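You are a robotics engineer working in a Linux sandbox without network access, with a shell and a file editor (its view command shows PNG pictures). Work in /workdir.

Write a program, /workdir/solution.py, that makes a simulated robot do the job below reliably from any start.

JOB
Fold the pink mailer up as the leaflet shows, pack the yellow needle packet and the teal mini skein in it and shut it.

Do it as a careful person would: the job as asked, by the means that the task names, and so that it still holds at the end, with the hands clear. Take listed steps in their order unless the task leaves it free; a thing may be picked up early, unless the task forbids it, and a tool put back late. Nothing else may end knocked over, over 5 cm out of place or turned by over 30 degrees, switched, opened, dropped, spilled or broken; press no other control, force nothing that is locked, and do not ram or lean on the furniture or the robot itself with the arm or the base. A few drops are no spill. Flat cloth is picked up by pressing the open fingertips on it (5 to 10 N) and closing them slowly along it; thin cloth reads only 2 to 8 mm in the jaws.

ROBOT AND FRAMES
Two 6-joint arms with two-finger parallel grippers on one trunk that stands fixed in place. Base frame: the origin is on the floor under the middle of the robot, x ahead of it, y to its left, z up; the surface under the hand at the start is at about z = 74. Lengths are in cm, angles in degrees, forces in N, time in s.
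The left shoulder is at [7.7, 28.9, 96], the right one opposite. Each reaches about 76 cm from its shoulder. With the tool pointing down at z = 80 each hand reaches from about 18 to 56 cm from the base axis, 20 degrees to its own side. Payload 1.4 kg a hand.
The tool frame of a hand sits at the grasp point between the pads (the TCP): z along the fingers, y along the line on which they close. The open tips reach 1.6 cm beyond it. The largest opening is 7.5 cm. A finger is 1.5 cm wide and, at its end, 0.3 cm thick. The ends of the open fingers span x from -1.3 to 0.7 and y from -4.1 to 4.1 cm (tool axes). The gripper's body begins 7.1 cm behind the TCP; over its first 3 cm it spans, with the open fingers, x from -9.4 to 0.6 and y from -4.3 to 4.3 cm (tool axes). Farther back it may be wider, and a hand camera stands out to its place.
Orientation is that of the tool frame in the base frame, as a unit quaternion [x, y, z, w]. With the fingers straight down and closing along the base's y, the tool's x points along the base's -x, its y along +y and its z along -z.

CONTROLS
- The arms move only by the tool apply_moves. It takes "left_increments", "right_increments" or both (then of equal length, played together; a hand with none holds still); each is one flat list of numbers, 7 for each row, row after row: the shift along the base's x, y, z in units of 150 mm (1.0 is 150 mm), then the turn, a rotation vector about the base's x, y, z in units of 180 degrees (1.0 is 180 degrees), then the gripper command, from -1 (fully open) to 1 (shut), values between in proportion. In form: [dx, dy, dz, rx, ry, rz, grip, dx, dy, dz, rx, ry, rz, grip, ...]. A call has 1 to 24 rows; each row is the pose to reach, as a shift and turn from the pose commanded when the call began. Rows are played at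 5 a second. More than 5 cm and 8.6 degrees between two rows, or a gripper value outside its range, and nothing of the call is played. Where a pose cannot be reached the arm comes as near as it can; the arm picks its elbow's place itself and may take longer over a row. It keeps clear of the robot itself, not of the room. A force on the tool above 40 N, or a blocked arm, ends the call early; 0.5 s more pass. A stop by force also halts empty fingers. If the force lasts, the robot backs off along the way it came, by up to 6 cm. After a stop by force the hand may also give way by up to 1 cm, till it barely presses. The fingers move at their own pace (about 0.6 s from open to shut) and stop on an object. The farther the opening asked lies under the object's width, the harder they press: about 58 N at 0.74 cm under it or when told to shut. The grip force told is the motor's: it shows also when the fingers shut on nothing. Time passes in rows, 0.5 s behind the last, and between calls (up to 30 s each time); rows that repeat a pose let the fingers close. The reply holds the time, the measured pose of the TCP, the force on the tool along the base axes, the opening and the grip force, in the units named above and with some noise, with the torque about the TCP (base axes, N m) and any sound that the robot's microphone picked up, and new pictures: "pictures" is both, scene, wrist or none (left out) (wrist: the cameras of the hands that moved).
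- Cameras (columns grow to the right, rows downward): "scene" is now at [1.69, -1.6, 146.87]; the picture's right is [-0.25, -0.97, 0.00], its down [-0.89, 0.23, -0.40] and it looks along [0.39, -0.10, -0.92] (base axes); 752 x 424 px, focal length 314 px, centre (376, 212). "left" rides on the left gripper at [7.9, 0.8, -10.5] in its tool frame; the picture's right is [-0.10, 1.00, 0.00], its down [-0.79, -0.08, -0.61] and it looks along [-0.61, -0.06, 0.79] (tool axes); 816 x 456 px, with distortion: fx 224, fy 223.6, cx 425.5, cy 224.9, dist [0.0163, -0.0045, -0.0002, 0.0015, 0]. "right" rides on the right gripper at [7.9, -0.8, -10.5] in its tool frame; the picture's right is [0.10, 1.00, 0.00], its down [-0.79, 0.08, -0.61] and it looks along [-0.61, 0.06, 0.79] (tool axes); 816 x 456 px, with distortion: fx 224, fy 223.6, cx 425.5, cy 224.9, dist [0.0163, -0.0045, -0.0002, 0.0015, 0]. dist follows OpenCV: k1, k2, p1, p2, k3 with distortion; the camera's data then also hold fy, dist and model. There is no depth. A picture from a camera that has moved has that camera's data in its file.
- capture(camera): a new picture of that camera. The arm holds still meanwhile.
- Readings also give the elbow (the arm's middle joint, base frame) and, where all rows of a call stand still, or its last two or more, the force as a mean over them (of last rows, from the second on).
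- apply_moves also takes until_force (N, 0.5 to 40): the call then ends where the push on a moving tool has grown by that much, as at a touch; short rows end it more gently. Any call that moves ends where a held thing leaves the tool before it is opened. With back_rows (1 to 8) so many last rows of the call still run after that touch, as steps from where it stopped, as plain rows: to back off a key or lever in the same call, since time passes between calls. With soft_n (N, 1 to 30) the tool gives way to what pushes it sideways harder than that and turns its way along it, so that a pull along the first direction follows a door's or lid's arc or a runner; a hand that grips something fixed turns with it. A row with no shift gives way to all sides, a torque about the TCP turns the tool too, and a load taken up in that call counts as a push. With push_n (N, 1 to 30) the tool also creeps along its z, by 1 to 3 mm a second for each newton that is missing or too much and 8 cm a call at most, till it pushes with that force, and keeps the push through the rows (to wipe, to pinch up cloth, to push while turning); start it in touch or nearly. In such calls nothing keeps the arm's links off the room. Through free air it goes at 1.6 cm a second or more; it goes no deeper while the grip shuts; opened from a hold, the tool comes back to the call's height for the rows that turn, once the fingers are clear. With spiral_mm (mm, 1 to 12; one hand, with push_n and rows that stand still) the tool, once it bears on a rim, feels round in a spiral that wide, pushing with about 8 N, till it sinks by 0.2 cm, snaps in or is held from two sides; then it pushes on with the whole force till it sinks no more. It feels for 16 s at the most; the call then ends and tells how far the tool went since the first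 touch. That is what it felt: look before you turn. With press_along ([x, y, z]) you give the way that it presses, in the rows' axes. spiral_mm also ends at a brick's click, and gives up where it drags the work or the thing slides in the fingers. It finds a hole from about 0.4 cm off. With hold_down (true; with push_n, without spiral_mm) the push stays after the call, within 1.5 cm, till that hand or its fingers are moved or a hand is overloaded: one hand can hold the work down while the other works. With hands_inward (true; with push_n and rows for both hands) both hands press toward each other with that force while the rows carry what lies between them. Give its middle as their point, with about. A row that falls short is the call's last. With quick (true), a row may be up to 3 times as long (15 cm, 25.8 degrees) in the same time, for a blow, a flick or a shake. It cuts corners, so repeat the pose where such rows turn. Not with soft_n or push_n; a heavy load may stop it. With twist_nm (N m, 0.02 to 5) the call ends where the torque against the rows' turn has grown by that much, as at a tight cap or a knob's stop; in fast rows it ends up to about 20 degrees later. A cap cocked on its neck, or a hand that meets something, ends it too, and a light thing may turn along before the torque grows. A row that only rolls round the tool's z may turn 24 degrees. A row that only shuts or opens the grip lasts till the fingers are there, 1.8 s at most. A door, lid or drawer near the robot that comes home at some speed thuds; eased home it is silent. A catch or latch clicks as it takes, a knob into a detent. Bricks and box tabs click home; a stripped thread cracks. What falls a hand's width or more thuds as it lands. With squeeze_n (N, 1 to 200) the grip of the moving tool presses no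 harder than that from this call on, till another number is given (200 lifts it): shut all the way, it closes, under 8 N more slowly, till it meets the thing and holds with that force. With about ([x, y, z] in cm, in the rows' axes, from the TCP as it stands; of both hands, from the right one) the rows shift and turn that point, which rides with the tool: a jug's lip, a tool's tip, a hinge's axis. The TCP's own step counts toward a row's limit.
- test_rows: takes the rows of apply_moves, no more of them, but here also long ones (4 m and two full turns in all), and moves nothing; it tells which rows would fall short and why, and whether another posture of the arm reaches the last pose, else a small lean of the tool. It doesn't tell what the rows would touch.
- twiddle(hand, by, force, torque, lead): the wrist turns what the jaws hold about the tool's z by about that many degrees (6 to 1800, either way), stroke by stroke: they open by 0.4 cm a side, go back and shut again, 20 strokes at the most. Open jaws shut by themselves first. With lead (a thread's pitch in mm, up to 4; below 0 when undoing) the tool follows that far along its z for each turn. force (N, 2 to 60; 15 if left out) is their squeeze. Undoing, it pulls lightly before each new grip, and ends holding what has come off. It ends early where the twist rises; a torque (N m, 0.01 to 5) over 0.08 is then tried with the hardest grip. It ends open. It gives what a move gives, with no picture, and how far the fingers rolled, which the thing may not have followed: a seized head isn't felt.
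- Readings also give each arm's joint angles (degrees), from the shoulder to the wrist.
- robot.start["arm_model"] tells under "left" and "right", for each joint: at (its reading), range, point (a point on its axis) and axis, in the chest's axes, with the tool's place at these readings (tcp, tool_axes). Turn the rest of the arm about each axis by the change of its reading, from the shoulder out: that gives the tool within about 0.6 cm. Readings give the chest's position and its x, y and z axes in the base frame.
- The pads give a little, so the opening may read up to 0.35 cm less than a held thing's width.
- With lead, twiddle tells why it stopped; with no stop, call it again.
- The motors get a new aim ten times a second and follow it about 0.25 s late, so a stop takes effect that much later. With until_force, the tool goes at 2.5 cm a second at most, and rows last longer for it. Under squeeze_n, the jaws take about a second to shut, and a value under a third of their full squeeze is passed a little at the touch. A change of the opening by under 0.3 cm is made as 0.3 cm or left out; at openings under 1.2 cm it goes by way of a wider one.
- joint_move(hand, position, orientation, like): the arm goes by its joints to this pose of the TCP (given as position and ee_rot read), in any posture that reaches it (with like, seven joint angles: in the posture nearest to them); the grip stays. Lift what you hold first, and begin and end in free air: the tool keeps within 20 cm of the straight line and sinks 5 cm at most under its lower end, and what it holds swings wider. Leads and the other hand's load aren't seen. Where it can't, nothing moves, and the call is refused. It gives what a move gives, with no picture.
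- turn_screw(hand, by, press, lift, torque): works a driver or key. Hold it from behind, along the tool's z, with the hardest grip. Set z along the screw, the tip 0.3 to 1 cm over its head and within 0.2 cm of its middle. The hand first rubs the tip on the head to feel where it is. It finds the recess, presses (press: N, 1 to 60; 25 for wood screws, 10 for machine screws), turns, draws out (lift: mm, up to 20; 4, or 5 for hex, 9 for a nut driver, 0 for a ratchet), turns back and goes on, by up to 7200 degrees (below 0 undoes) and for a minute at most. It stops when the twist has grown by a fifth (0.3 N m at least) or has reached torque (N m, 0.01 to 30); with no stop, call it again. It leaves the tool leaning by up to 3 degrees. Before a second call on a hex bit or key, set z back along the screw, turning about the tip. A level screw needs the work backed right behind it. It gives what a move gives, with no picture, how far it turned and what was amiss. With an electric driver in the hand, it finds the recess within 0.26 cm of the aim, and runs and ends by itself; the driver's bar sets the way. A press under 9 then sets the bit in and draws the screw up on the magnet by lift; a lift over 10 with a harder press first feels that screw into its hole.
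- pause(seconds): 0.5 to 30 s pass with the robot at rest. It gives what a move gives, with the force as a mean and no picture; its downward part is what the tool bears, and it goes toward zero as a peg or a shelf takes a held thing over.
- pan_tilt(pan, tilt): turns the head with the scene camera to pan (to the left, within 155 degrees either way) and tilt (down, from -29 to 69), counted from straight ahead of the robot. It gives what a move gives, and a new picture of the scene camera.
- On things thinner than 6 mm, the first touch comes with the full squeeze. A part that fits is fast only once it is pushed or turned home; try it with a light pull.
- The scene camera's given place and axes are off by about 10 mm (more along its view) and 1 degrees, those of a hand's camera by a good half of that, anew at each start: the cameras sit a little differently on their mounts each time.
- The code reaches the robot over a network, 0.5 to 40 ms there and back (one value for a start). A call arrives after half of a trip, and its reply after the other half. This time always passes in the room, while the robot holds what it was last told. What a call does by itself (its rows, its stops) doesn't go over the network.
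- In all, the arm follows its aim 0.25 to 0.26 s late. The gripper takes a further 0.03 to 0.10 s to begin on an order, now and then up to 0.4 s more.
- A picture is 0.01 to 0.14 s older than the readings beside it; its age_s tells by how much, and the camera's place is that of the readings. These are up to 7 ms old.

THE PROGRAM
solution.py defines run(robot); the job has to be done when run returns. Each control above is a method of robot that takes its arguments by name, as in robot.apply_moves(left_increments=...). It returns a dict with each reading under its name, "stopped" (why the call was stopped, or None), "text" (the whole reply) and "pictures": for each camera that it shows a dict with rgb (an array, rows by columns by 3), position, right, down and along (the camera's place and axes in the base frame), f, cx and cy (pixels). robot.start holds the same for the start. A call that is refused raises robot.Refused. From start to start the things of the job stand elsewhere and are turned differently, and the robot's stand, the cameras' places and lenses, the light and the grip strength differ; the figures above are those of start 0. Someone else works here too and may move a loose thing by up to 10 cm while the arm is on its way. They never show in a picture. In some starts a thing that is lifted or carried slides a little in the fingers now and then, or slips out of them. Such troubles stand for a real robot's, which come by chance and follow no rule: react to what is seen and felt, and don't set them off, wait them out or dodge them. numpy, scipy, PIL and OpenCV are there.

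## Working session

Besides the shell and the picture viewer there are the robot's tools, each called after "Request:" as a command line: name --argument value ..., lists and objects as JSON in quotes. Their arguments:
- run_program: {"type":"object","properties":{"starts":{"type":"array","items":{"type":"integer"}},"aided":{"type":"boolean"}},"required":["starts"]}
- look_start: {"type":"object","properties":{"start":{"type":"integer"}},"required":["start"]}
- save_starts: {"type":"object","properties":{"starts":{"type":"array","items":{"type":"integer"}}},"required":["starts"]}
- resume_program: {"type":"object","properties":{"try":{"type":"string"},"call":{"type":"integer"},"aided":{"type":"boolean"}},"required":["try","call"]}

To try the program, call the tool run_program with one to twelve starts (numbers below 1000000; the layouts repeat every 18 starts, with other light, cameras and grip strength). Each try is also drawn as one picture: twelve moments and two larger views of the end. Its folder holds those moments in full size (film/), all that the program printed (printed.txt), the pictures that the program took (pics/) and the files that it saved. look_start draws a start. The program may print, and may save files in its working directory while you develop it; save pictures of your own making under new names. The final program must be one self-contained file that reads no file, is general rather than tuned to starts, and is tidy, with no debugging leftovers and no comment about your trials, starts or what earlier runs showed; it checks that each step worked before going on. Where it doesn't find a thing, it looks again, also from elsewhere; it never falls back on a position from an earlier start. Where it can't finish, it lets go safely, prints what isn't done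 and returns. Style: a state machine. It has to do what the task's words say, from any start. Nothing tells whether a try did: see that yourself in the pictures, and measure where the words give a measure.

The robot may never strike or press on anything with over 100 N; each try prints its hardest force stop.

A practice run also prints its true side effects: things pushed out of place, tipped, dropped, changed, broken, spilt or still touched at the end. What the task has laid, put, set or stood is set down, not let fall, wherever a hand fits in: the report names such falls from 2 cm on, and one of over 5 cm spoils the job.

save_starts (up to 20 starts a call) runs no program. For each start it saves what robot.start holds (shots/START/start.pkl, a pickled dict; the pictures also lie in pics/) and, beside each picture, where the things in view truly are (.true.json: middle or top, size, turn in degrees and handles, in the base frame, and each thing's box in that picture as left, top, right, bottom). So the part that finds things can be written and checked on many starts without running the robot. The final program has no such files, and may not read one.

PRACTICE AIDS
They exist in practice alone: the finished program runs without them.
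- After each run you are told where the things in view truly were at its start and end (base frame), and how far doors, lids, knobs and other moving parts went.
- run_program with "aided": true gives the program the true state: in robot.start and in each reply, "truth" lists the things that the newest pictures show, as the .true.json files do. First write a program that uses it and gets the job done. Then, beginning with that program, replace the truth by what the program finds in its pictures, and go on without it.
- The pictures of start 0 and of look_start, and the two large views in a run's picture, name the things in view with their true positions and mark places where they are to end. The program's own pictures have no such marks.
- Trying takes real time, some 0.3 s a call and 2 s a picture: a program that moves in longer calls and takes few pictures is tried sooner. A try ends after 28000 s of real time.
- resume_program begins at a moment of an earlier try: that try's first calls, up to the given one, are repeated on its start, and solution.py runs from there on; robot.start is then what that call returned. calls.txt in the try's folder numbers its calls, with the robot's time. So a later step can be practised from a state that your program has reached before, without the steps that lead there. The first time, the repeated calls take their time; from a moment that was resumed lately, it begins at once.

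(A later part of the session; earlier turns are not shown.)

```bash
cd /workdir && cat lib1.py lib2.py
```

```text
import cv2
import numpy as np
from scipy.spatial.transform import Rotation as Rot

# ---------------------------------------------------------------- geometry

TABLE = 74.0
SIGN = {'left': 1, 'right': -1}
OTHER = {'left': 'right', 'right': 'left'}
DOWN = np.diag([-1., 1., -1.])
JOINT_LOW = np.array([-148., -88., 2., -88., 2., -118.])
JOINT_HIGH = np.array([173., 118., 175., 88., 178., 118.])


def turn(axis, degrees):
    """Rotation matrix about x (0), y (1) or z (2)."""
    c, s = np.cos(np.radians(degrees)), np.sin(np.radians(degrees))
    return np.array([[[1, 0, 0], [0, c, -s], [0, s, c]],
                     [[c, 0, s], [0, 1, 0], [-s, 0, c]],
                     [[c, -s, 0], [s, c, 0], [0, 0, 1]]][axis], float)


def spin(vector):
    """Rotation matrix of a rotation vector in degrees."""
    return cv2.Rodrigues(np.radians(np.asarray(vector, float)))[0]


def between(first, second):
    """Rotation vector, in degrees, that takes one orientation to another."""
    return np.degrees(Rot.from_matrix(second @ first.T).as_rotvec())


def unit(vector):
    vector = np.asarray(vector, float)
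    return vector / (np.linalg.norm(vector, axis=-1, keepdims=True) + 1e-12)


def wrap(degrees):
    return (degrees + 180.) % 360. - 180.


def chain(side, q):
    """TCP position and orientation, and each joint's point and axis."""
    s = SIGN[side]
    links = [(2, 0, 0), (0, 0, 26.4), (24.5, 0, 6), (0, 0, -7.4), (0, 0, 0), (-4.4, 0, -16.63)]
    joints = [(2, -s, 0), (1, 1, 0), (1, 1, 90), (1, 1, 90), (0, s, 90), (2, s, 0)]
    p, R, points, axes = np.array([6., 30. * s, 96.]), np.eye(3), [], []
    for angle, link, (axis, sense, zero) in zip(q, links, joints):
        points.append(p)
        axes.append(sense * R[:, axis])
        R = R @ turn(axis, sense * (angle - zero))
        p = p + R @ link
    return p, R @ DOWN, np.array(points), np.array(axes)


def forward(side, q):
    return chain(side, q)[:2]


def inverse(side, p, R):
    """Joint angles for a TCP pose, elbow up; None if it is too far away."""
    s = SIGN[side]
    wrist = p - 4.4 * R[:, 0] - 16.63 * R[:, 2] - [6, 30 * s, 96]
    azimuth = np.degrees(np.arctan2(wrist[1], wrist[0]))
    local = turn(2, -azimuth) @ R
    z = local[:, 2]
    sway = np.degrees(np.arcsin(np.clip(z[1], -1, 1)))
    pitch = np.arctan2(z[0], z[2]) % (2 * np.pi)
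    out = np.hypot(wrist[0], wrist[1]) - 2 - 7.4 * np.sin(pitch)
    up = wrist[2] - 7.4 * np.cos(pitch)
    upper, fore = 26.4, np.hypot(24.5, 6)
    cosine = (out ** 2 + up ** 2 - upper ** 2 - fore ** 2) / (2 * upper * fore)
    if abs(cosine) > 1:
        return None
    bend = np.arccos(cosine)
    shoulder = np.degrees(np.arctan2(out, up) - np.arctan2(fore * np.sin(bend), upper + fore * cosine))
    elbow = np.degrees(bend + np.arctan2(6, 24.5))
    rest = (turn(1, np.degrees(pitch) - 180) @ turn(0, sway)).T @ local @ DOWN
    roll = np.degrees(np.arctan2(rest[1, 0], rest[0, 0]))
    return np.array([-s * azimuth, shoulder, elbow, np.degrees(pitch) - shoulder - elbow, 90 + s * sway, s * roll])


def joint_margin(q):
    return -99. if q is None else float(np.min(np.r_[q - JOINT_LOW, JOINT_HIGH - q]))


# ---------------------------------------------------------------- the mailer
# Mailer frame: u to the right, v toward the lid, z up from the table, origin under the middle of the base.

CARD = 0.29


def mirrored(outline):
    return [(-u, v) for u, v in outline[::-1]]


def cut_blank():
    """Panels as name: (parent, point on the crease, direction away from the crease, outline)."""
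    panels = {}
    for name, parent, crease, away, half in (
            ('base', None, 0, 1, [(9.33, -5.9), (9.33, 5.9)]),
            ('front', 'base', -5.9, -1, [(.45, -11.15), (.95, -11.6), (1.1, -12.16), (9, -12.16), (9, -5.9)]),
            ('back', 'base', 5.9, 1, [(9, 5.9), (9, 12.21)]),
            ('lid', 'back', 12.21, 1, [(8.2, 12.21), (8.2, 23.64)]),
            ('flap', 'lid', 23.64, 1, [(7.9, 23.64), (7.65, 27.8), (7.1, 28.85), (6.1, 29.3)])):
        panels[name] = (parent, (0, crease), (0, away), half + mirrored(half))
    ear = [(9, 6.2), (14.15, 6.2), (14.55, 6.6), (14.55, 10.4), (12, 11.8), (9, 11.95)]
    wing = [(8.2, 12.4), (10, 13), (11.5, 14.05), (12.7, 15.5), (13.68, 17.35), (13.68, 20.9), (8.2, 23.05)]
    for side, s in (('right', 1), ('left', -1)):
        for name, parent, crease, outline in (
                ('front ear', 'front', 9, [(u, -v) for u, v in ear[::-1]]),
                ('back ear', 'back', 9, ear),
                ('outer', 'base', 9.33, [(9.33, -6), (15.63, -6), (15.63, 6), (9.33, 6)]),
                ('top', side + ' outer', 15.63, [(15.63, -5.6), (16.33, -5.6), (16.33, 5.6), (15.63, 5.6)]),
                ('inner', side + ' top', 16.33, [(16.33, -5.6), (22.4, -5.3), (22.4, 5.3), (16.33, 5.6)]),
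                ('wing', 'lid', 8.2, wing)):
            panels[side + ' ' + name] = (parent, (s * crease, 0), (s, 0), outline if s > 0 else mirrored(outline))
    return panels


PANELS = cut_blank()
PANEL = {name: i for i, name in enumerate(PANELS)}


def fold(angles):
    """Each panel's rotation and shift from the flat blank's coordinates to the mailer frame."""
    turns, shifts = [np.eye(3)], [np.array([0, 0, CARD / 2])]
    for angle, (parent, crease, (x, y), _) in zip(np.radians(angles[1:]), list(PANELS.values())[1:]):
        c, s = np.cos(angle), np.sin(angle)
        R = np.array([[c * x * x + y * y, 0, -s * x], [0, c * y * y + x * x, -s * y], [s * x, s * y, c]])
        point, k = np.array([*crease, 0.]), PANEL[parent]
        turns.append(turns[k] @ R)
        shifts.append(shifts[k] + turns[k] @ (point - R @ point))
    return np.array(turns), np.array(shifts)


def sample_outlines(spacing=0.6):
    rows = []
    for i, (_, _, _, outline) in enumerate(PANELS.values()):
        corners = np.array(outline, float)
        for a, b in zip(corners, np.roll(corners, -1, 0)):
            count, along = max(1, int(np.linalg.norm(b - a) / spacing)), unit(b - a)
            rows += [(i, *(a + (b - a) * (j + .5) / count), 0, along[1], -along[0], 0) for j in range(count)]
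    rows = np.array(rows)
    return rows[:, 0].astype(int), rows[:, 1:4], rows[:, 4:7]


def raster_panels():
    masks = np.zeros((len(PANELS), 500, 500), np.uint8)
    for mask, (_, _, _, outline) in zip(masks, PANELS.values()):
        cv2.fillPoly(mask, [np.round((np.array(outline) + [25, 15]) * 160).astype(np.int32)], 1, shift=4)
    return masks > 0


RIM_PANEL, RIM_POINT, RIM_NORMAL = sample_outlines()
PANEL_MASKS = raster_panels()


def cast(eye, points, turns, shifts):
    """Where the ray from the eye through each point meets each panel (1: at the point, inf: nowhere)."""
    start = np.einsum('pij,pi->pj', turns, eye - shifts)
    ray = (points - eye) @ turns
    t = -start[:, None, 2] / np.where(abs(ray[..., 2]) < 1e-9, 1e-9, ray[..., 2])
    cell = np.clip(np.round((start[:, None, :2] + t[..., None] * ray[..., :2] + [25, 15]) * 10), 0, 499).astype(int)
    inside = PANEL_MASKS[np.arange(len(turns))[:, None], cell[..., 1], cell[..., 0]]
    return np.where(inside & (t > 0), t, np.inf)


def rim_points(eye, angles, which=slice(None)):
    """Outline points on the faces toward the eye and in mid-card, their outward normals, the faces' normals."""
    turns, shifts = fold(angles)
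    R = turns[RIM_PANEL[which]]
    middle = np.einsum('nij,nj->ni', R, RIM_POINT[which]) + shifts[RIM_PANEL[which]]
    face = R[:, :, 2] * np.sign(np.sum((eye - middle) * R[:, :, 2], 1))[:, None]
    return middle + face * CARD / 2, middle, np.einsum('nij,nj->ni', R, RIM_NORMAL[which]), face

from lib1 import *

# ---------------------------------------------------------------- seeing

CAMERA_AT = {side: np.array([7.9, 0.8 * s, -10.45]) for side, s in SIGN.items()}
FINGER_ENDS = np.array([[0.55, 3.93, 1.6], [0.55, -3.93, 1.6]])


def pick(image, pixels):
    pixels = np.atleast_2d(pixels).astype('f4')
    flat = pixels.reshape(len(pixels), -1, 2)
    values = cv2.remap(image, flat[..., 0], flat[..., 1], cv2.INTER_LINEAR, borderMode=cv2.BORDER_REPLICATE)
    return values.reshape(pixels.shape[:-1] + image.shape[2:])


def read_pose(reading, side):
    return np.array(reading[side + '_position'], float), Rot.from_quat(reading[side + '_ee_rot']).as_matrix()


class View:
    """One picture, with its lens and the readings that go with it."""

    def __init__(self, camera, picture, reading):
        self.camera, self.rgb = camera, np.asarray(picture['rgb'])
        self.position = np.array(picture['position'], float)
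        self.axes = Rot.from_matrix(np.c_[picture['right'], picture['down'], picture['along']]).as_matrix()
        self.focal = np.array([picture['f'], picture.get('fy', picture['f'])], float)
        self.centre = np.array([picture['cx'], picture['cy']], float)
        self.dist = np.array(picture.get('dist', np.zeros(5)), float)
        self.joints = {side: inverse(side, *read_pose(reading, side)) for side in SIGN}
        self.widths = {side: reading[side + '_grip_width'] for side in SIGN}
        if camera in SIGN:
            self.mount = read_pose(reading, camera)[1].T @ self.axes
        self.smooth = cv2.GaussianBlur(self.rgb.astype('f4'), (0, 0), 0.7)
        red, green, blue = cv2.split(self.smooth)
        self.pink = red - 1.05 * blue - np.maximum(green - blue, 0)

    def project(self, points, eye, axes):
        local = (points - eye) @ axes
        depth = np.maximum(local[..., 2], 1e-3)
        x, y = np.clip(local[..., 0] / depth, -2.6, 2.6), np.clip(local[..., 1] / depth, -2.6, 2.6)
        k1, k2, p1, p2, k3 = self.dist
        r = x * x + y * y
        gain = 1 + r * (k1 + r * (k2 + r * k3))
        bent = [x * gain + 2 * p1 * x * y + p2 * (r + 2 * x * x), y * gain + p1 * (r + 2 * y * y) + 2 * p2 * x * y]
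        return np.stack(bent, -1) * self.focal + self.centre

    def sees(self, points, eye, axes, border=4):
        local, pixels = (points - eye) @ axes, self.project(points, eye, axes)
        size = np.array(self.rgb.shape[1::-1])
        ahead = (local[..., 2] > 2) & (np.linalg.norm(local[..., :2], axis=-1) < 2.4 * local[..., 2])
        return ahead & np.all((pixels > border) & (pixels < size - 1 - border), -1)


def match_outline(view, eye, axes, angles, reach):
    """Pairs the mailer's outline with the nearest edges of pink: rim indices, pixels, normals, number sought."""
    points, middle, outward, face = rim_points(eye, angles)
    free = np.isinf(cast(eye, middle + .45 * outward, *fold(angles))).all(0)
    i = np.flatnonzero(free & view.sees(points, eye, axes))
    if not len(i):
        return i, np.zeros((0, 2)), np.zeros((0, 2)), 0
    pixels = view.project(points[i], eye, axes)
    along = view.project(points[i] + .05 * np.cross(face[i], outward[i]), eye, axes) - pixels
    normal = unit(np.c_[along[:, 1], -along[:, 0]])
    normal *= np.sign(np.sum(normal * (view.project(points[i] + .05 * outward[i], eye, axes) - pixels), 1))[:, None]
    steps = np.arange(-reach - 3, reach + 3.1, .5)
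    line = pixels[:, None] + steps[None, :, None] * normal[:, None]
    pink, colour = pick(view.pink, line), pick(view.smooth, line)[:, :-12]
    drop, inside, outside, steps = pink[:, 4:-8] - pink[:, 8:-4], pink[:, :-12], pink[:, 12:], steps[6:-6]
    edge = (inside > .18 * colour[..., 0]) & (outside < .5 * inside) & (inside > 12)
    score = np.where(edge, drop / np.maximum(inside, 10), 0) * np.exp(-.5 * (steps / reach) ** 2)
    row, k = np.arange(len(i)), np.clip(score.argmax(1), 1, len(steps) - 2)
    for _ in range(3):
        k = np.clip(k + (drop[row, k + 1] > drop[row, k]) - 1 * (drop[row, k - 1] > drop[row, k]), 1, len(steps) - 2)
    a, b, c = drop[row, k - 1], drop[row, k], drop[row, k + 1]
    offset = steps[k] + .5 * np.clip((a - c) / (2 * np.minimum(a - 2 * b + c, -1e-3)), -1, 1)
    found = pixels + offset[:, None] * normal
    beyond = 4 + .5 * view.focal[0] / ((points[i] - eye) @ axes)[:, 2]
    lit = pick(view.smooth, found + beyond[:, None] * normal)[:, 2] > .85 * colour[row, k, 2]
    keep = (score.max(1) > .25) & lit
    return i[keep], found[keep], normal[keep], len(i)


def find_finger_ends(views):
    """Pixels of the two open fingers' ends: they stay dark while the background changes between views."""
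    view = views[0]
    bright = np.sort([v.rgb.mean(2) for v in views], 0)[round(.8 * (len(views) - 1))].astype('f4')
    ends = []
    for guess in view.project(FINGER_ENDS, CAMERA_AT[view.camera], view.mount):
        x, y = guess.astype(int) - 30
        patch = cv2.resize(bright[y:y + 80, x:x + 60], None, fx=4, fy=4, interpolation=cv2.INTER_CUBIC)
        level = cv2.threshold(np.clip(patch, 0, 255).astype('u1'), 0, 1, cv2.THRESH_OTSU)[0]
        for _ in range(2):
            labels = cv2.connectedComponents((patch < level).astype('u1'))[1]
            rows, columns = np.nonzero(labels == np.bincount(labels[-1][labels[-1] > 0], minlength=2).argmax())
            top = rows.min()
            middle = columns[rows < top + 10].mean()
            above = patch[max(top - 24, 0):max(top - 12, 1), max(int(middle) - 10, 0):int(middle) + 10]
            level = (np.median(patch[rows, columns][rows < top + 60]) + np.median(above)) / 2
        ends.append([x + (middle + .5) / 4 - .5, y + top / 4 - .5])
    return np.array(ends)


class Belief:
    """Kalman estimate of the arms' joint offsets, the cameras' mounts, and the mailer's pose and fold angles."""

    OFFSETS = {'left': slice(0, 6), 'right': slice(6, 12)}
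    MOUNT = {'left': slice(12, 18), 'right': slice(18, 24), 'scene': slice(24, 30)}
    SHIFT = {'left': slice(30, 33), 'right': slice(33, 36)}
    POSE, ANGLES = slice(36, 42), slice(42, 42 + len(PANELS))
    BACKLASH = np.array([.1, .12, .1, .15, .2, .3])

    def __init__(self):
        self.x = np.zeros(self.ANGLES.stop)
        self.x[self.POSE] = [40, 0, TABLE, 0, 0, -90]
        spread = ([1.2, 1, 1, 3, 3, 3] * 2 + [.5] * 12 + [1, 1, 1.5, 1, 1, 1]
                  + [.5] * 6 + [20, 20, .05, .05, .05, 90] + [.02] * len(PANELS))
        link = np.eye(len(self.x))
        for side, s in SIGN.items():
            p, _, points, axes = chain(side, inverse(side, np.array([35, 10 * s, 85.]), DOWN))
            link[self.SHIFT[side], self.OFFSETS[side]] = -np.radians(np.cross(axes, p - points)).T
        self.cov = link @ np.diag(np.square(spread)) @ link.T

    def reset(self, k, value, spread):
        self.x[k], self.cov[k, :], self.cov[:, k] = value, 0, 0
        self.cov[k, k] = spread ** 2

    def expect(self, panel, angle, spread):
        self.reset(self.ANGLES.start + PANEL[panel], angle, spread)

    def place(self, x, y, yaw, spread, spread_yaw):
        for k, value, s in ((0, x, spread), (1, y, spread), (5, yaw, spread_yaw)):
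            self.reset(self.POSE.start + k, value, s)

    def loosen(self, spread, spread_yaw):
        for k, s in ((0, spread), (1, spread), (5, spread_yaw)):
            self.cov[self.POSE.start + k, self.POSE.start + k] += s ** 2

    def angle(self, panel):
        return self.x[self.ANGLES][PANEL[panel]]

    def spread(self, panel):
        return np.sqrt(np.diag(self.cov)[self.ANGLES][PANEL[panel]])

    def frame(self, x=None):
        pose = (self.x if x is None else x)[self.POSE]
        return pose[:3].copy(), spin([pose[3], pose[4], 0]) @ turn(2, pose[5])

    def camera(self, view, x=None, lash=np.zeros(6)):
        """The camera's true place and axes in the base frame."""
        x = self.x if x is None else x
        mount = x[self.MOUNT[view.camera]]
        if view.camera == 'scene':
            return view.position + view.axes @ (mount[:3] + .1 * lash[:3]), view.axes @ spin(mount[3:] + .1 * lash[3:])
        p, R = forward(view.camera, view.joints[view.camera] + x[self.OFFSETS[view.camera]] + lash)
        p = p + x[self.SHIFT[view.camera]]
        return p + R @ (CAMERA_AT[view.camera] + mount[:3]), R @ spin(mount[3:]) @ view.mount

    def eye(self, view, x=None, lash=np.zeros(6)):
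        """The camera's place and axes in the mailer frame."""
        (origin, frame), (p, R) = self.frame(x), self.camera(view, x, lash)
        return frame.T @ (p - origin), frame.T @ R

    def learn_finger_ends(self, views):
        view, seen = views[0], find_finger_ends(views).ravel()
        k = self.MOUNT[view.camera]

        def predict(mount):
            return view.project(FINGER_ENDS, CAMERA_AT[view.camera] + mount[:3], spin(mount[3:]) @ view.mount).ravel()

        x = self.x.copy()
        for _ in range(3):
            slope = np.zeros((4, len(x)))
            slope[:, k] = np.array([(predict(x[k] + 1e-3 * e) - predict(x[k])) / 1e-3 for e in np.eye(6)]).T
            gain = self.cov @ slope.T @ np.linalg.inv(slope @ self.cov @ slope.T + .6 ** 2 * np.eye(4))
            x = self.x + gain @ (seen - predict(x[k]) + slope @ (x - self.x))
        self.x, self.cov = x, self.cov - gain @ slope @ self.cov

    def linearise(self, view, x, lash, i, found, normal):
        """Distances of the matched edges from the predicted outline, and their slopes over state and backlash."""
        eye, axes = self.eye(view, x, lash)
        angles = x[self.ANGLES]
        points = rim_points(eye, angles, i)[0]

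        def miss(points, eye, axes):
            return np.sum((view.project(points, eye, axes) - found) * normal, 1)

        error, full = miss(points, eye, axes), np.r_[x, lash]
        slope = np.zeros((len(i), len(full)))
        used = np.r_[self.MOUNT[view.camera], self.POSE, len(x):len(full)]
        if view.camera in SIGN:
            used = np.r_[used, self.OFFSETS[view.camera], self.SHIFT[view.camera]]
        for k, step in zip(used, 1e-3 * np.eye(len(full))[used]):
            moved = full + step
            slope[:, k] = (miss(points, *self.eye(view, moved[:-6], moved[-6:])) - error) / 1e-3
        for k in np.flatnonzero(np.diag(self.cov)[self.ANGLES] > .01):
            bent = rim_points(eye, angles + 1e-2 * np.eye(len(angles))[k], i)[0]
            slope[:, self.ANGLES.start + k] = np.clip((miss(bent, eye, axes) - error) / 1e-2, -20, 20)
        return error, slope

    def fit(self, views, reaches, start=None):
        """Fits the outline in the views: state, covariance, and the number of edge points that agree."""
        n = len(self.x)
        prior = np.diag(np.r_[np.zeros(n), np.tile(self.BACKLASH ** -2, len(views))])
        prior[:n, :n] = np.linalg.inv(self.cov)
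        mean = np.r_[self.x, np.zeros(6 * len(views))]
        state = mean.copy()
        if start is not None:
            state[:n] = start
        for reach in reaches:
            slots = [np.r_[:n, n + 6 * j:n + 6 * j + 6] for j in range(len(views))]
            matches = [match_outline(view, *self.eye(view, state[:n], state[slot[n:]]), state[self.ANGLES], reach)
                       for view, slot in zip(views, slots)]
            scale = max(.6, reach / 4)
            for _ in range(2):
                info, pull, agree = prior.copy(), prior @ (state - mean), 0
                for view, slot, match in zip(views, slots, matches):
                    if len(match[0]):
                        error, slope = self.linearise(view, state[:n], state[slot[n:]], *match[:3])
                        weight = (1 + (error / scale) ** 2) ** -2 / (2 * scale) ** 2
                        info[np.ix_(slot, slot)] += slope.T @ (slope * weight[:, None])
                        pull[slot] += slope.T @ (weight * error)
                        agree += int(np.sum(abs(error) < 1.2))
                state = state - np.linalg.solve(info, pull)
        return state[:n], np.linalg.inv(info)[:n, :n], agree

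    def update(self, views, reaches=(8, 5, 3, 3)):
        self.x, self.cov, agree = self.fit(views, reaches)
        return agree
```

```bash
cd /workdir && cat lib3.py dev.py dev2.py x.sh d.sh pr.sh dry.py show.py opt.py e33.py e34.py e31.py e32.py
```

```text
from lib2 import *

# ---------------------------------------------------------------- moving

TIP = np.array([0.1, 0., 1.6])
FRICTION = np.array([.06, .3, .3, .65, .55, .8])
STIFFNESS = np.array([240., 380., 380., 15., 15., 13.])


def attitude(yaw=0., inward=0., ahead=0.):
    """The right hand's orientation in the mailer frame: turned about itself (0: camera to the front,
    90: camera outward), then with the tips leaning inward, then with the tips leaning toward the lid."""
    return turn(0, ahead) @ turn(1, inward) @ turn(2, 90 + yaw) @ DOWN


def fingertip(finger, width):
    """The end of the right hand's inner (1) or outer (-1) finger, in the tool frame."""
    return TIP + [0, finger * (width / 2 + .15), 0]


class Pose:
    """A true pose of the TCP in the base frame, the opening, and the force that a point of the hand shall exert."""

    def __init__(self, p, R, width=None, force=None, tip=TIP):
        self.p, self.R, self.width, self.tip = np.array(p, float), R, width, tip
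        self.force = np.zeros(3) if force is None else np.array(force, float)

    def toward(self, other, part):
        return Pose(self.p + part * (other.p - self.p), spin(part * between(self.R, other.R)) @ self.R,
                    self.width + part * (other.width - self.width), self.force + part * (other.force - self.force),
                    self.tip + part * (other.tip - self.tip))

    def moved(self, shift=(0, 0, 0), width=None, force=None):
        return Pose(self.p + shift, self.R, width, force, self.tip)


class Arm:
    """What one arm was last told, and how its joints' friction is being made up for."""

    def __init__(self, side, reading):
        self.sent = read_pose(reading, side)
        self.joints = inverse(side, *self.sent)
        self.lead, self.trim = np.zeros(6), np.zeros(6)
        self.aim = Pose(*self.sent, reading[side + '_grip_width'])


class Rig:
    """The robot, driven in true poses: readings and commands pass through the belief's calibration."""

    def __init__(self, robot):
        self.robot, self.reading, self.belief = robot, robot.start, Belief()
        self.arms = {side: Arm(side, robot.start) for side in SIGN}

    def call(self, control, **arguments):
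        reply = getattr(self.robot, control)(**arguments)
        if 'left_position' in reply:
            self.reading = reply
        return reply

    def view(self, camera):
        reply = self.call('capture', camera=camera)
        return View(camera, reply['pictures'][camera], self.reading)

    def joints_read(self, side):
        q = inverse(side, *read_pose(self.reading, side))
        return np.delete(self.reading[side + '_joint angles'], 2) if q is None else q

    def joints_for(self, side, pose):
        q = inverse(side, pose.p - self.belief.x[Belief.SHIFT[side]], pose.R)
        return None if q is None else q - self.belief.x[Belief.OFFSETS[side]]

    def pose_at(self, side, q):
        p, R = forward(side, q + self.belief.x[Belief.OFFSETS[side]])
        return Pose(p + self.belief.x[Belief.SHIFT[side]], R)

    def pose(self, side):
        return self.pose_at(side, self.joints_read(side))

    def on(self, side, point, R, width=None, force=(0, 0, 0), tip=TIP):
        """The pose that puts a hand's tip on a point of the mailer frame; for the left hand all is mirrored."""
        origin, frame = self.belief.frame()
        frame, mirror = frame * [-SIGN[side], 1, 1], np.array([1, -SIGN[side], 1])
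        return Pose(origin + frame @ (point - R @ tip), frame @ R * mirror, width, frame @ force, tip * mirror)

    def command(self, side, pose):
        """The pose to send so that the arm gets to this true pose in spite of friction, and exerts its force."""
        arm, q = self.arms[side], self.joints_for(side, pose)
        if q is None:
            raise Trouble(f'the {side} arm cannot reach {np.round(pose.p)}')
        arm.lead = np.clip(arm.lead + 8 * (q - arm.joints), -FRICTION, FRICTION)
        arm.joints, arm.aim = q, pose
        p, R, points, axes = chain(side, q)
        torque = np.cross(axes, p + R @ pose.tip - points) @ pose.force / 100
        q = q + arm.lead + arm.trim + np.degrees(torque / STIFFNESS)
        return forward(side, np.clip(q, JOINT_LOW + .5, JOINT_HIGH - .5))

    def move(self, step=3., squeeze=None, **paths):
        """Plays the hands' lists of poses together, at so many cm a row."""
        paths = {side: path if isinstance(path, list) else [path] for side, path in paths.items()}
        rows = []
        for k in range(max(map(len, paths.values()))):
            legs, count = {}, 1
            for side, path in paths.items():
                start, goal = self.arms[side].aim, path[min(k, len(path) - 1)]
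                goal = Pose(goal.p, goal.R, start.width if goal.width is None else goal.width, goal.force, goal.tip)
                legs[side] = start, goal
                count = max(count, np.linalg.norm(goal.p - start.p) / step, np.linalg.norm(goal.force - start.force) / 3,
                            np.linalg.norm(between(start.R, goal.R)) / min(7., 6. * step),
                            abs(goal.width - start.width) / (2 * step))
            count = int(np.ceil(count - 1e-6))
            for j in range(1, count + 1):
                poses = {side: start.toward(goal, j / count) for side, (start, goal) in legs.items()}
                rows.append({side: Pose(*self.command(side, pose), pose.width) for side, pose in poses.items()})
        return self.play(rows, squeeze)

    def play(self, rows, squeeze):
        last = {side: Pose(*self.arms[side].sent, row.width) for side, row in rows[0].items()}
        short = []
        for row in rows:
            count = int(max(max(np.linalg.norm(row[s].p - last[s].p) / 4.8,
                                np.linalg.norm(between(last[s].R, row[s].R)) / 8.4) for s in row)) + 1
            short += [{s: last[s].toward(row[s], j / count) for s in row} for j in range(1, count + 1)]
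            last = row
        for first in range(0, len(short), 24):
            batch, arguments = short[first:first + 24], {'squeeze_n': squeeze} if squeeze else {}
            for side in last:
                p, R = self.arms[side].sent
                arguments[side + '_increments'] = [
                    float(value) for row in batch for value in
                    (*(row[side].p - p) / 15, *between(R, row[side].R) / 180, np.clip(1 - row[side].width / 3.75, -1, 1))]
                self.arms[side].sent = batch[-1][side].p, batch[-1][side].R
            if self.call('apply_moves', **arguments)['stopped']:
                for side in SIGN:
                    self.forget_command(side)
                return False
        return True

    def forget_command(self, side):
        """Takes up the arm where it stands, after a move that ended early."""
        arm, width = self.arms[side], self.arms[side].aim.width
        arm.sent, arm.joints, arm.aim = read_pose(self.reading, side), self.joints_read(side), self.pose(side)
        arm.lead, arm.aim.width = np.zeros(6), width

    def miss(self, side):
        now, aim = self.pose(side), self.arms[side].aim
        return now.p + now.R @ TIP - aim.p - aim.R @ TIP

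    def settle(self, *sides, within=0.1):
        """Nudges free hands until their tips are where they were sent."""
        for _ in range(4):
            off = [side for side in sides if np.linalg.norm(self.miss(side)) > within]
            if not off:
                return
            for side in off:
                arm = self.arms[side]
                error = arm.joints - self.joints_read(side)
                lead = np.clip(arm.lead + np.where(abs(error) > .15 * FRICTION + .05, 8 * error, 0), -FRICTION, FRICTION)
                arm.trim = np.clip(arm.trim + np.where(abs(lead - arm.lead) < .1 * FRICTION, .7 * error, 0), -1.5, 1.5)
                arm.lead = lead
            self.move(**{side: self.arms[side].aim for side in off})


class Trouble(Exception):
    """A step of the job cannot be done as planned."""

from lib2 import *
import pickle, time, sys
np.set_printoptions(precision=2,suppress=True,linewidth=200)
def draw(B,view,z=1,x=None):
    x=B.x if x is None else x
    eye,axes=B.eye(view,x); ang=x[B.ANGLES]
    im=cv2.resize(view.rgb,None,fx=z,fy=z,interpolation=cv2.INTER_CUBIC); X,X0,n,N=rim_points(eye,ang)
    v=(cast(eye,X0-.1*n,*fold(ang)).min(0)>.985)&view.sees(X,eye,axes)
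    for q in view.project(X[v],eye,axes): cv2.circle(im,tuple(((q+.5)*z-.5).round().astype(int).tolist()),1 if z>1 else 0,(0,255,0),-1)
    for q in match_outline(view,eye,axes,ang,3)[1]: cv2.circle(im,tuple(((q+.5)*z-.5).round().astype(int).tolist()),1,(0,0,255),-1)
    return np.ascontiguousarray(im[...,::-1])
from dev import *
from lib3 import *
def short(n): return n.replace(' wall','').replace('lid wing','wing').replace('tuck ','')
class DevRig(Rig):
    def __init__(s,robot):
        super().__init__(robot); s.n=0; s.truth={}; s.note(robot.start); s.logq=[]; s.film=[]
    def note(s,r):
        for t in r.get('truth') or []: s.truth[t['name'].replace('pink mailer ','')]=t
    def call(s,control,**a):
        r=super().call(control,**a); s.n+=1; s.note(r)
        if r.get('stopped'): print('   STOP',s.n,r['stopped'][:150])
        for l in r['text'].split('\n'):
            if l and 'allow a turn' not in l and not l.startswith(('left_','right_','time_s','chest','head pan','stopped in')) and control!='capture': print('   SAYS',s.n,l[:200])
        if control=='apply_moves':
            for h in SIGN:
                if h+'_increments' in a: s.logq.append((s.n,h,inverse(h,*s.arms[h].sent),s.joints_read(h),s.arms[h].joints,s.arms[h].lead.copy(),np.array(r[h+'_force']),np.array(r[h+'_wrist_torque']),s.arms[h].aim.force))
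        return r
    def angles(s):
        ab=lambda n:''.join(w[0] for w in short(n).split()).upper() if ' ' in short(n) else short(n)
        return ' '.join(f"{ab(n)}={t['now']:.0f}" for n,t in sorted(s.truth.items()) if 'now' in t and abs(t['now'])>0.6)
    def at(s,h,u,v,z,R,w=None,tip=TIP,f=(0,0,0)):
        o,F=s.belief.frame(); return Pose(o+F@[u,v,z]-F@R@tip,F@R,w,F@np.array(f,float))
    def tip(s,h,tip=TIP):
        o,F=s.belief.frame(); P=s.pose(h); return F.T@(P.p+P.R@tip-o)
    def snap(s,tag):
        m=s.truth['pink mailer']; a=np.zeros(len(PANELS))
        for n,t in s.truth.items():
            if 'now' in t: a[PANEL[short(n)]]=t['now']
        s.film.append((f'{s.n} {tag}',np.array(m['centre'])-[0,0,.1],turn(2,m['yaw']),a,{h:(s.pose(h).p,s.pose(h).R,s.reading[h+'_grip_width']) for h in SIGN}))
        pickle.dump(s.film,open('film.pkl','wb'))
    def lg(s,tag,tl=TIP,tr=TIP,ang=None):
        F=s.belief.frame()[1]; m=s.truth.get('pink mailer',{}); s.snap(tag)
        print(s.n,tag,'L',s.tip('left',tl).round(1),(F.T@s.reading['left_force']).round().astype(int),'R',s.tip('right',tr).round(1),(F.T@s.reading['right_force']).round().astype(int),m.get('centre'),m.get('yaw'),m.get('tilt',''),s.angles())
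    def look(s,*cams,loose=(.3,1),reaches=(20,12,8,5,3,3)):
        if type(s.robot).__name__=='Fake': return
        V=[s.view(c) for c in cams]; B=s.belief; m=s.truth['pink mailer']; o=B.x[B.POSE]
        if np.hypot(*(o[:2]-m['centre'][:2]))>.6 or abs(wrap(o[5]-m['yaw']))>2: B.place(*m['centre'][:2],m['yaw'],.5,1)
        B.loosen(*loose)
        for n,t in s.truth.items():
            if 'now' in t: B.expect(short(n),t['now'],1)
        n=B.update(V,reaches); print('   look',n,B.x[B.POSE][[0,1,5]],m['centre'][:2],m['yaw']); return V
    def jm(s,h,P):
        q=s.joints_for(h,P); p,R=forward(h,q); a=s.arms[h]; w=a.aim.width
        a.sent=(p,R); s.call('joint_move',hand=h,position=p.tolist(),orientation=Rot.from_matrix(R).as_quat().tolist()); a.joints=q; a.lead=np.zeros(6); a.trim=np.zeros(6); a.aim=Pose(P.p,P.R,w)
    def save(s):
        r=s.robot; s.robot=None; rd=s.reading; s.reading=None
        pickle.dump(dict(x=s.belief.x,cov=s.belief.cov,n=s.n,truth=s.truth,logq=s.logq,arms={h:(a.sent,a.joints,a.lead,a.trim,(a.aim.p,a.aim.R,a.aim.width,a.aim.force)) for h,a in s.arms.items()}),open(f'ck{s.n}.pkl','wb')); s.robot=r; s.reading=rd; print('saved',s.n)
    def load(s,path):
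        d=pickle.load(open(path,'rb')); s.belief.x,s.belief.cov,s.n=d['x'],d['cov'],d['n']; s.truth={**d['truth'],**s.truth}
        for h,t in d['arms'].items():
            a=s.arms[h]; a.sent,a.joints,a.lead,a.trim=t[:4]; a.aim=Pose(*t[4])
def lean(yaw=0,tu=0,tv=0):
    "in the mailer frame: yaw about own axis (0: camera toward the front), then tips lean toward +u, +v"
    return turn(0,tv)@turn(1,-tu)@turn(2,90+yaw)@DOWN
def devcal(g):
    m=g.truth['pink mailer']; B=g.belief; B.place(*m['centre'][:2],m['yaw'],.5,1)
    for h,s in SIGN.items():
        p=[30.,35.*s,100.]; g.call('joint_move',hand=h,position=p,orientation=[0,1,0,0]); a=g.arms[h]; a.sent=(np.array(p),DOWN); a.joints=inverse(h,*a.sent); a.aim=Pose(p,DOWN,7.5)
    V={h:[] for h in SIGN}
    for h,s in SIGN.items():
        for u,v,z,yaw,tu,tv in ((-10,-3,12,-20,0,0),(-9,1,7,-80,15,0),(-6,3,6,-40,35,10),(-6,0,8,10,30,0),(-9,0,6,0,-10,20)):
            g.move(**{h:g.at(h,s*u,v,z,lean(s*yaw,s*tu,tv),7.5)}); V[h].append(g.view(h))
        g.move(**{h:g.at(h,-20*s,-5,16,lean(-20*s,10*s,10))})
    for h in SIGN: B.learn_finger_ends(V[h])
    import copy; B0=copy.deepcopy(B); order=[V[h][k] for k in range(5) for h in SIGN]
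    print([B.update([v],(30,20,12,8,5,3,3)) for v in order]); B.x,B.cov,n=B0.fit(order,(8,5,3,3),B.x); print(n,B.x[:12],B.x[B.POSE])
python3 mk.py lib1.py lib2.py lib3.py dev.py dev2.py "$@" && python3 -m py_compile solution.py
sh x.sh p1.py "$@"; python3 dry.py | sed -E 's/[lr].f.\/(base|table):-?0.. ?//g' | grep -E '[a-z]\.|UNRE|Error|done|\{' | cut -c1-220
# pr.sh side [n] [drop-regex]: compact printed log of the last run
d=$(ls -d runs/* | tail -1); case $1 in R) e='s/L \[[^]]*\] \[[^]]*\] R /R /';; L) e='s/ R \[[^]]*\] \[[^]]*\] / /';; *) e='';; esac
sed -E "$e; s/, 74.1\]/]/; s/ +/ /g; s/\[ /[/g; s/ (${3:-zzz})=-?[0-9]+//g" $d/printed.txt | head -${2:-99} | cut -c1-200
# dry.py : runs solution.py against ideal kinematics, prints worst joint margins per call
import sys,pickle,numpy as np
import solution as S
from scipy.spatial.transform import Rotation as Rot
class Fake:
    class Refused(Exception): pass
    def __init__(s):
        s.start=pickle.load(open('shots/6/start.pkl','rb')); s.r=dict(s.start); s.r['stopped']=None; s.r['text']=''; s.r['truth']=[]; s.rig=None; s.start['truth']=[]
    def reply(s):
        r=dict(s.r)
        for h,a in s.rig.arms.items():
            r[h+'_position'],r[h+'_ee_rot']=a.sent[0],Rot.from_matrix(a.sent[1]).as_quat(); r[h+'_force']=[0,0,0]; r[h+'_grip_width']=a.aim.width
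        return r
    def __getattr__(s,name): return lambda **k: s.reply()
f=Fake(); init=S.DevRig.__init__
def ini(s,robot): init(s,robot); f.rig=s
S.DevRig.__init__=ini; S.DevRig.save=lambda s:None
cmd=S.Rig.command; worst={}
def command(s,side,pose):
    q=s.joints_for(side,pose); m=S.joint_margin(q)
    if q is None or m<8 or q[2]<35: worst[side]=(pose.p,q)
    if q is None: print('UNREACHABLE',side,pose.p); return s.arms[side].sent
    return cmd(s,side,pose)
S.Rig.command=command
def lg(s,tag,*a,ang=None,**k):
    if worst: print(tag,worst); worst.clear()
    import geo; o,F=s.belief.frame(); s.dryang.update(ang or {})
    st=geo.State(o,F,geo.angs(**s.dryang),{h:(a.aim.p,a.aim.R,a.aim.width) for h,a in s.arms.items()},tag); print(len(s.film),tag,st.clear())
    s.film.append((tag,o,F,st.ang,st.hands)); pickle.dump(s.film,open('film.pkl','wb'))
S.DevRig.lg=lg; S.DevRig.dryang={}
S.View=lambda *a:type("V",(),{})()
S.Rig.view=lambda s,c:S.View()
S.run(f); print('dry done',worst)
# show.py run idx,idx views [span cu cv cz]: renders logged moments
from geo import *
import glob
f=pickle.load(open(glob.glob(f'runs/{sys.argv[1]}*/film.pkl')[0] if sys.argv[1]!='dry' else 'film.pkl','rb')); S=[State(o,F,a,H,t) for t,o,F,a,H in f]
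if len(sys.argv)<3:
    for i,s in enumerate(S): print(i,s.tag,s.clear())
else:
    S=[S[int(i)] for i in sys.argv[2].split(',')]; k=dict(span=float(sys.argv[4]),c=np.array(sys.argv[5:8],float)) if len(sys.argv)>4 else {}
    for s in S: print(s.tag,s.clear())
    sheet(S,[tuple(map(float,v.split(':'))) if ':' in v else v for v in sys.argv[3].split(',')],**k)
# offline: which attitude keeps a hand clear?
from geo import *
@functools.lru_cache(None)
def eqs(side,w): return {n:ConvexHull(P).equations for n,P in hand_parts(side,w).items()}
COARSE=[g[::2] for g in GRID]
def cloud(ang):
    T,S=fold(angs(**ang)); X=[g@t.T+d for g,t,d in zip(COARSE,T,S)]
    return np.concatenate(X),np.concatenate([np.full(len(x),i) for i,x in enumerate(X)])
def score(X,idx,side,pt,R,w,tip=TIP,x=44,near=1.6,other=None,say=False):
    M=np.diag([-SIGN[side],1,1.]); pt=np.array(pt,float); p=M@(pt-R@tip); Rm=M@R*[1,-SIGN[side],1]; F=turn(2,-90); o=np.array([x,0,74.])
    q=inverse(side,o+F@p,F@Rm); res={'q':-9 if q is None else min(joint_margin(q)/8,(q[2]-28)/8)}
    if res['q']<0 and not say: return res['q']
    keep=np.linalg.norm(X-M@pt,axis=1)>near; L=(X[keep]-p)@Rm; I=idx[keep]; m=(abs(L[:,1])<8)&(L[:,2]<4)&(L[:,2]>-24)&(abs(L[:,0])<13); L,I=L[m],I[m]; names=list(AB.values())
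    O=None if other is None else (other-p)@Rm
    for n,E in eqs(side,w).items():
        if len(L):
            d=(L@E[:,:3].T+E[:,3]).max(1)-CARD/2
            if n[0]=='f': d=d*np.clip(3/np.linalg.norm(L-tip,axis=1),.4,3)*2.5
            k=d.argmin(); res[n+'/'+names[I[k]]]=d[k]
        if O is not None: res[n+'/other']=(O@E[:,:3].T+E[:,3]).max(1).min()-1
    for n,P in arm_parts(side,o+F@p,F@Rm,w).items():
        z=P[:,2]-74
        res[n+'/table']=(z[4:] if n in('f+','f-') else z).min()
        res[n+'/plat']=np.maximum(P[:,0]-16,P[:,2]-84).min()-1
        if n in('link','swaym','pitchm','fore'):
            Q=(P-o)@F; c=Q.mean(0); mm=np.linalg.norm(X-c,axis=1)<(16 if n=='fore' else 9)
            if mm.any(): res[n+'/card']=sdist(Q,X[mm]).min()
    if say: return ' '.join(f'{k}:{v:.1f}' for k,v in sorted(res.items(),key=lambda t:t[1])[:3])
    return min(res.values())
def hand_cloud(side,pt,R,w,x=44,tip=TIP):
    st=mo({},x,**{side:(pt,R,w,tip)}); return np.concatenate([surf(P,1.5) for n,P in st.parts()[side].items() if n!='fore'])
def best(ang,pt,w=0,tip=TIP,side='right',yaws=range(-105,151,15),inw=range(-30,61,15),ahd=range(-30,61,15),top=5,**k):
    X,idx=cloud(ang); r=sorted(((score(X,idx,side,pt,attitude(*a),w,tip,**k),a) for a in itertools.product(yaws,inw,ahd)),reverse=True)
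    for s,a in r[:top]: print('  ',a,score(X,idx,side,pt,attitude(*a),w,tip,say=True,**k))
def check(ang,pt,a,w=0,tip=TIP,side='right',**k):
    X,idx=cloud(ang); return score(X,idx,side,pt,attitude(*a) if len(np.shape(a))==1 else a,w,tip,say=True,**k)
TRAY=dict(front=89,back=89,RBE=90,RFE=90,LBE=90,LFE=90,RO=90,RT=90,RI=90,LO=90,LT=90,LI=90)
def run(robot):
    g=DevRig(robot); g.load('/workdir/runs/046_start6/ck336.pkl'); g.lg('start',ang=dict(TRAY,RW=91,LW=91,flap=62,lid=-10))
    pack(g,'left','teal mini skein',squeeze=18); pack(g,'right','yellow needle packet',squeeze=18); g.view('scene'); g.look('left','right'); g.save()
    shut_lid(g,'right'); g.view('scene'); g.save()
TRAY=dict(front=89,back=89,RBE=90,RFE=90,LBE=90,LFE=90,RO=90,RT=90,RI=90,LO=90,LT=90,LI=90)
def run(robot):
    g=DevRig(robot); g.load('/workdir/runs/048_start6/ck355.pkl'); g.lg('start',ang=dict(TRAY,RW=91,LW=91,flap=62,lid=-10))
    lean_lid(g,'right'); g.view('scene'); g.save(); fork_lid(g,'right'); g.view('scene'); g.save()
TRAY=dict(front=89,back=89,RBE=90,RFE=90,LBE=90,LFE=90,RO=90,RT=90,RI=90,LO=90,LT=90,LI=90)
def run(robot):
    g=DevRig(robot); g.load('/workdir/runs/044_start6/ck279.pkl'); g.lg('start',ang=dict(TRAY,RW=13))
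    grip_tray(g,'left'); g.belief.place(40,0,-90,.5,1); g.move(step=1.5,left=tray_pose(g,'left',0),right=park(g,'right')); g.move(left=tray_pose(g,'left',0,f=(0,0,-10))); g.view('scene'); g.look('right'); g.lg('held'); g.save()
    bend_flap(g,'right'); g.save(); bend_wing(g,'right'); g.save()
TRAY=dict(front=89,back=89,RBE=90,RFE=90,LBE=90,LFE=90,RO=90,RT=90,RI=90,LO=90,LT=90,LI=90)
def run(robot):
    global INW
    g=DevRig(robot); g.load('/workdir/runs/045_start6/ck307.pkl'); g.lg('start',ang=dict(TRAY,RW=91,flap=62,lid=-12))
    g.move(right=park(g,'right',4)); INW=25; release_tray(g,'left'); INW=42; g.view('scene'); g.look('left','right')
    grip_tray(g,'right'); g.move(right=tray_pose(g,'right',0,f=(0,0,-10))); bend_wing(g,'left'); g.move(left=park(g,'left',7.5)); release_tray(g,'right'); g.view('scene'); g.look('left','right'); g.save()
    pack(g,'left','teal mini skein'); pack(g,'right','yellow needle packet'); g.view('scene'); g.look('left','right'); g.save()
    shut_lid(g,'right'); g.view('scene'); g.save()
```

```bash
cd /workdir && cat geo.py; ls runs | tail -15; ls runs/050_start6 runs/048_start6
```

```text
# offline geometry: hand hulls, clearance, z-buffer renderer (dev only)
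from dev import *
from lib3 import Pose, TIP
from scipy.spatial import ConvexHull
import itertools, functools
def box(x,y,z): return np.array(list(itertools.product(x,y,z)),float)
def tube(a,b,r,n=10):
    a,b=np.array(a,float),np.array(b,float); d=unit(b-a); e=unit(np.cross(d,[.3,.5,.81])); f=np.cross(d,e)
    return np.array([c+r*(np.cos(t)*e+np.sin(t)*f) for t in np.arange(n)*2*np.pi/n for c in (a,b)])
def hand_parts(side,w):
    parts={}
    for s,n in ((1,'f+'),(-1,'f-')):
        f=np.array([[.6,0,1.6],[-.3,0,1.6],[.6,.3,1.6],[-.3,.3,1.6],[.6,0,-6.3],[.6,2.1,-6.3],[-9.4,0,-6.3],[-9.4,2.1,-6.3],[-9.4,0,-5.5],[-9.4,1.9,-5.5]])
        f[:,1]=s*(f[:,1]+w/2); parts[n]=f
    parts['body']=box((-9.4,.6),(-4.3,4.3),(-9.5,-6.3)); parts['motor']=tube((-4.4,0,-9.5),(-4.4,0,-20),2.9)
    y=.8*SIGN[side]; parts['cam']=box((7.6,10.4),(y-1.4,y+1.4),(-13.3,-10.4)); parts['rod']=box((-2,8),(-.6,.6),(-12.6,-11.4))
    return parts
def arm_parts(side,p,R,w,arm=True):
    parts={n:p+P@R.T for n,P in hand_parts(side,w).items()}
    q=inverse(side,p,R)
    if q is not None and arm:
        _,_,J,A=chain(side,q)
        parts['link']=tube(J[3],J[4],3.3); parts['swaym']=tube(J[4]-4*A[4],J[4]+4*A[4],3); parts['pitchm']=tube(J[3]-4*A[3],J[3]+4*A[3],3.2); parts['fore']=tube(J[2],J[3],3.3)
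    return parts
def panel_grid(step=.3):
    out=[]
    for i,m in enumerate(PANEL_MASKS):
        k=int(step*10); r,c=np.nonzero(m[::k,::k]); P=np.c_[c*step-25,r*step-15,0*r]
        o=np.array(list(PANELS.values())[i][3],float); E=[a+(b-a)*t for a,b in zip(o,np.roll(o,-1,0)) for t in np.arange(0,1,.15/np.linalg.norm(b-a))]
        out.append(np.r_[P,np.c_[E,np.zeros(len(E))]])
    return out
GRID=panel_grid()
AB={n:(''.join(w[0] for w in n.split()).upper() if ' ' in n else n) for n in PANELS}
def angs(**k):
    a=np.zeros(len(PANELS))
    for n,i in PANEL.items(): a[i]=k.get(AB[n],0)
    return a
def sdist(P,X):
    eq=ConvexHull(P).equations; return (X@eq[:,:3].T+eq[:,3]).max(1)
def surf(P,step=.8):
    out=[]
    for t in P[ConvexHull(P).simplices]:
        n=int(max(np.linalg.norm(t-np.roll(t,1,0),axis=1))/step)+1
        W=np.array([(i,j,n-i-j) for i in range(n+1) for j in range(n+1-i)])/n; out.append(W@t)
    return np.concatenate(out)
class State:
    "o,F: mailer frame; ang: fold angles; hands: side -> (p,R,w) true, base frame"
    def __init__(s,o,F,ang,hands,tag=''): s.o,s.F,s.ang,s.hands,s.tag=np.array(o,float),F,ang,hands,tag
    def parts(s): return {h:{n:(P-s.o)@s.F for n,P in arm_parts(h,*v).items()} for h,v in s.hands.items()}
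    def clear(s,lim=.6):
        T,S=fold(s.ang); X=[g@t.T+d for g,t,d in zip(GRID,T,S)]; out=[]; parts=s.parts()
        for h,pp in parts.items():
            for n,P in pp.items():
                lo,hi=P.min(0)-lim-.2,P.max(0)+lim+.2
                for name,x in zip(PANELS,X):
                    x=x[np.all((x>lo)&(x<hi),1)]
                    if len(x):
                        d=sdist(P,x).min()-CARD/2
                        if d<lim: out.append(f'{h[0]}.{n}/{AB[name]}:{d:.1f}')
                if P[:,2].min()<(lim if n[0]!='f' or n=='fore' else .1): out.append(f'{h[0]}.{n}/table:{P[:,2].min():.1f}')
                W=P@s.F.T+s.o; d=np.maximum(surf(W)[:,0]-16,surf(W)[:,2]-84).min() if W[:,0].min()<20 else 9
                if d<3: out.append(f'{h[0]}.{n}/platform:{d:.1f}')
            q=inverse(h,*s.hands[h][:2])
            if q is None or joint_margin(q)<10 or q[2]<38: out.append(f'{h[0]}.q:{None if q is None else q.round().astype(int).tolist()}')
        if len(parts)==2:
            best=(9,)
            for n,P in parts['left'].items():
                x=None
                for m,Q in parts['right'].items():
                    if np.all(P.min(0)<Q.max(0)+4) and np.all(Q.min(0)<P.max(0)+4):
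                        x=surf(P) if x is None else x; best=min(best,(sdist(Q,x).min(),n,m))
            if best[0]<3.5: out.append(f'l.{best[1]}/r.{best[2]}:{best[0]:.1f}')
        return ' '.join(out)
    def tris(s):
        T,S=fold(s.ang); out=[]
        for i,(name,(_,_,_,o)) in enumerate(PANELS.items()):
            o=np.array(o,float); P=np.r_[np.c_[o,np.full(len(o),-CARD/2)],np.c_[o,np.full(len(o),CARD/2)]]@T[i].T+S[i]
            col=(110,200,255) if 'ear' in name else (255,170,190) if 'inner' in name else (150,230,200) if 'wing' in name or name=='flap' else (170,160,255)
            out+=[(t,col) for t in P[ConvexHull(P).simplices]]
        for h,pp in s.parts().items():
            for n,P in pp.items():
                if n=='fore': continue
                col=np.array((200,130,90) if h=='left' else (90,150,90))*(1.25 if n=='f+' else 1)
                out+=[(t,col) for t in P[ConvexHull(P).simplices]]
        return out
    def render(s,view,c=(0,0,6),span=44,W=400,H=300):
        az,el={'front':(0,0),'top':(0,90),'right':(90,0),'left':(-90,0),'back':(180,0)}.get(view,view)
        A=turn(2,az)@turn(0,-el); r,f,u=A.T; k=W/span; im=np.full((H,W,3),255,'u1'); Z=np.full((H,W),1e9); L=unit(-f+.6*u+.35*r)
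        pr=lambda P:np.c_[W/2+k*(P-c)@r,H/2-k*(P-c)@u,(P-c)@f]
        for g in range(-30,31,5):
            for seg in ([[g,-30,0],[g,30,0]],[[-30,g,0],[30,g,0]]): q=pr(np.array(seg,float)).round().astype(int); cv2.line(im,q[0,:2].tolist(),q[1,:2].tolist(),(215,215,215))
        for t,col in s.tris():
            q=pr(t); x0,y0=np.maximum(q[:,:2].min(0).astype(int),0); x1,y1=np.minimum(q[:,:2].max(0).astype(int)+2,[W,H])
            M=np.c_[q[:,:2],np.ones(3)]
            if x1<=x0 or y1<=y0 or abs(np.linalg.det(M))<1e-3: continue
            yy,xx=np.mgrid[y0:y1,x0:x1]; b=np.stack([xx,yy,0*xx+1],-1)@np.linalg.inv(M); z=b@q[:,2]; m=(b.min(-1)>-1e-6)&(z<Z[y0:y1,x0:x1])
            n=unit(np.cross(t[1]-t[0],t[2]-t[0])); Z[y0:y1,x0:x1][m]=z[m]; im[y0:y1,x0:x1][m]=np.clip(np.array(col)*(.5+.5*abs(n@L)),0,255)
        Zc=np.minimum(Z,500); im[abs(cv2.Laplacian(Zc,cv2.CV_64F))>.8]//=2
        cv2.putText(im,f'{s.tag} {view}',(3,12),0,.42,(0,0,200),1); return im
def sheet(states,views,out='v/a.png',cols=None,**k):
    ims=[s.render(v,**k) for s in states for v in views]; cols=cols or (len(views) if len(views)>2 else 4)
    while len(ims)%cols: ims.append(ims[0]*0+255)
    cv2.imwrite(out,np.vstack([np.hstack(ims[i:i+cols]) for i in range(0,len(ims),cols)]))
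def lean(yaw=0,tu=0,tv=0): return turn(0,tv)@turn(1,-tu)@turn(2,90+yaw)@DOWN
def mk(ang,x=37,tag='',yaw=-90,**hands):
    "hands: side=(u,v,z,R,w[,tip])"
    o,F=np.array([x,0,74.]),turn(2,yaw); H={}
    for h,(u,v,z,R,w,*t) in hands.items(): H[h]=(o+F@[u,v,z]-F@R@(t[0] if t else TIP),F@R,w)
    return State(o,F,ang,H,tag)
from lib3 import attitude, fingertip
def mo(ang,x=40,tag='',yaw=-90,**hands):
    "like Rig.on: side=(point,R,w[,tip]), left mirrored"
    o,F=np.array([x,0,74.]),turn(2,yaw); H={}
    for h,(pt,R,w,*t) in hands.items():
        M=F*[-SIGN[h],1,1]; H[h]=(o+M@(np.array(pt,float)-R@(t[0] if t else TIP)),M@R*[1,-SIGN[h],1],w)
    return State(o,F,angs(**ang),H,tag)
def quiet(c): return ' '.join(w for w in c.split(' ') if not (w[2:3]=='f' and w[3] in '+-' and any(k in w for k in ('/base','/table'))))
036_start6
037_start6
038_start6
039_start6
040_start6
041_start6
042_start6
043_start6
044_start6
045_start6
046_start6
047_start6
048_start6
049_start6
050_start6
runs/048_start6:
calls.txt
ck355.pkl
ck368.pkl
ck377.pkl
film
film.pkl
film.png
pics
printed.txt
solution.py

runs/050_start6:
calls.txt
ck367.pkl
film
film.pkl
film.png
pics
printed.txt
solution.py
```

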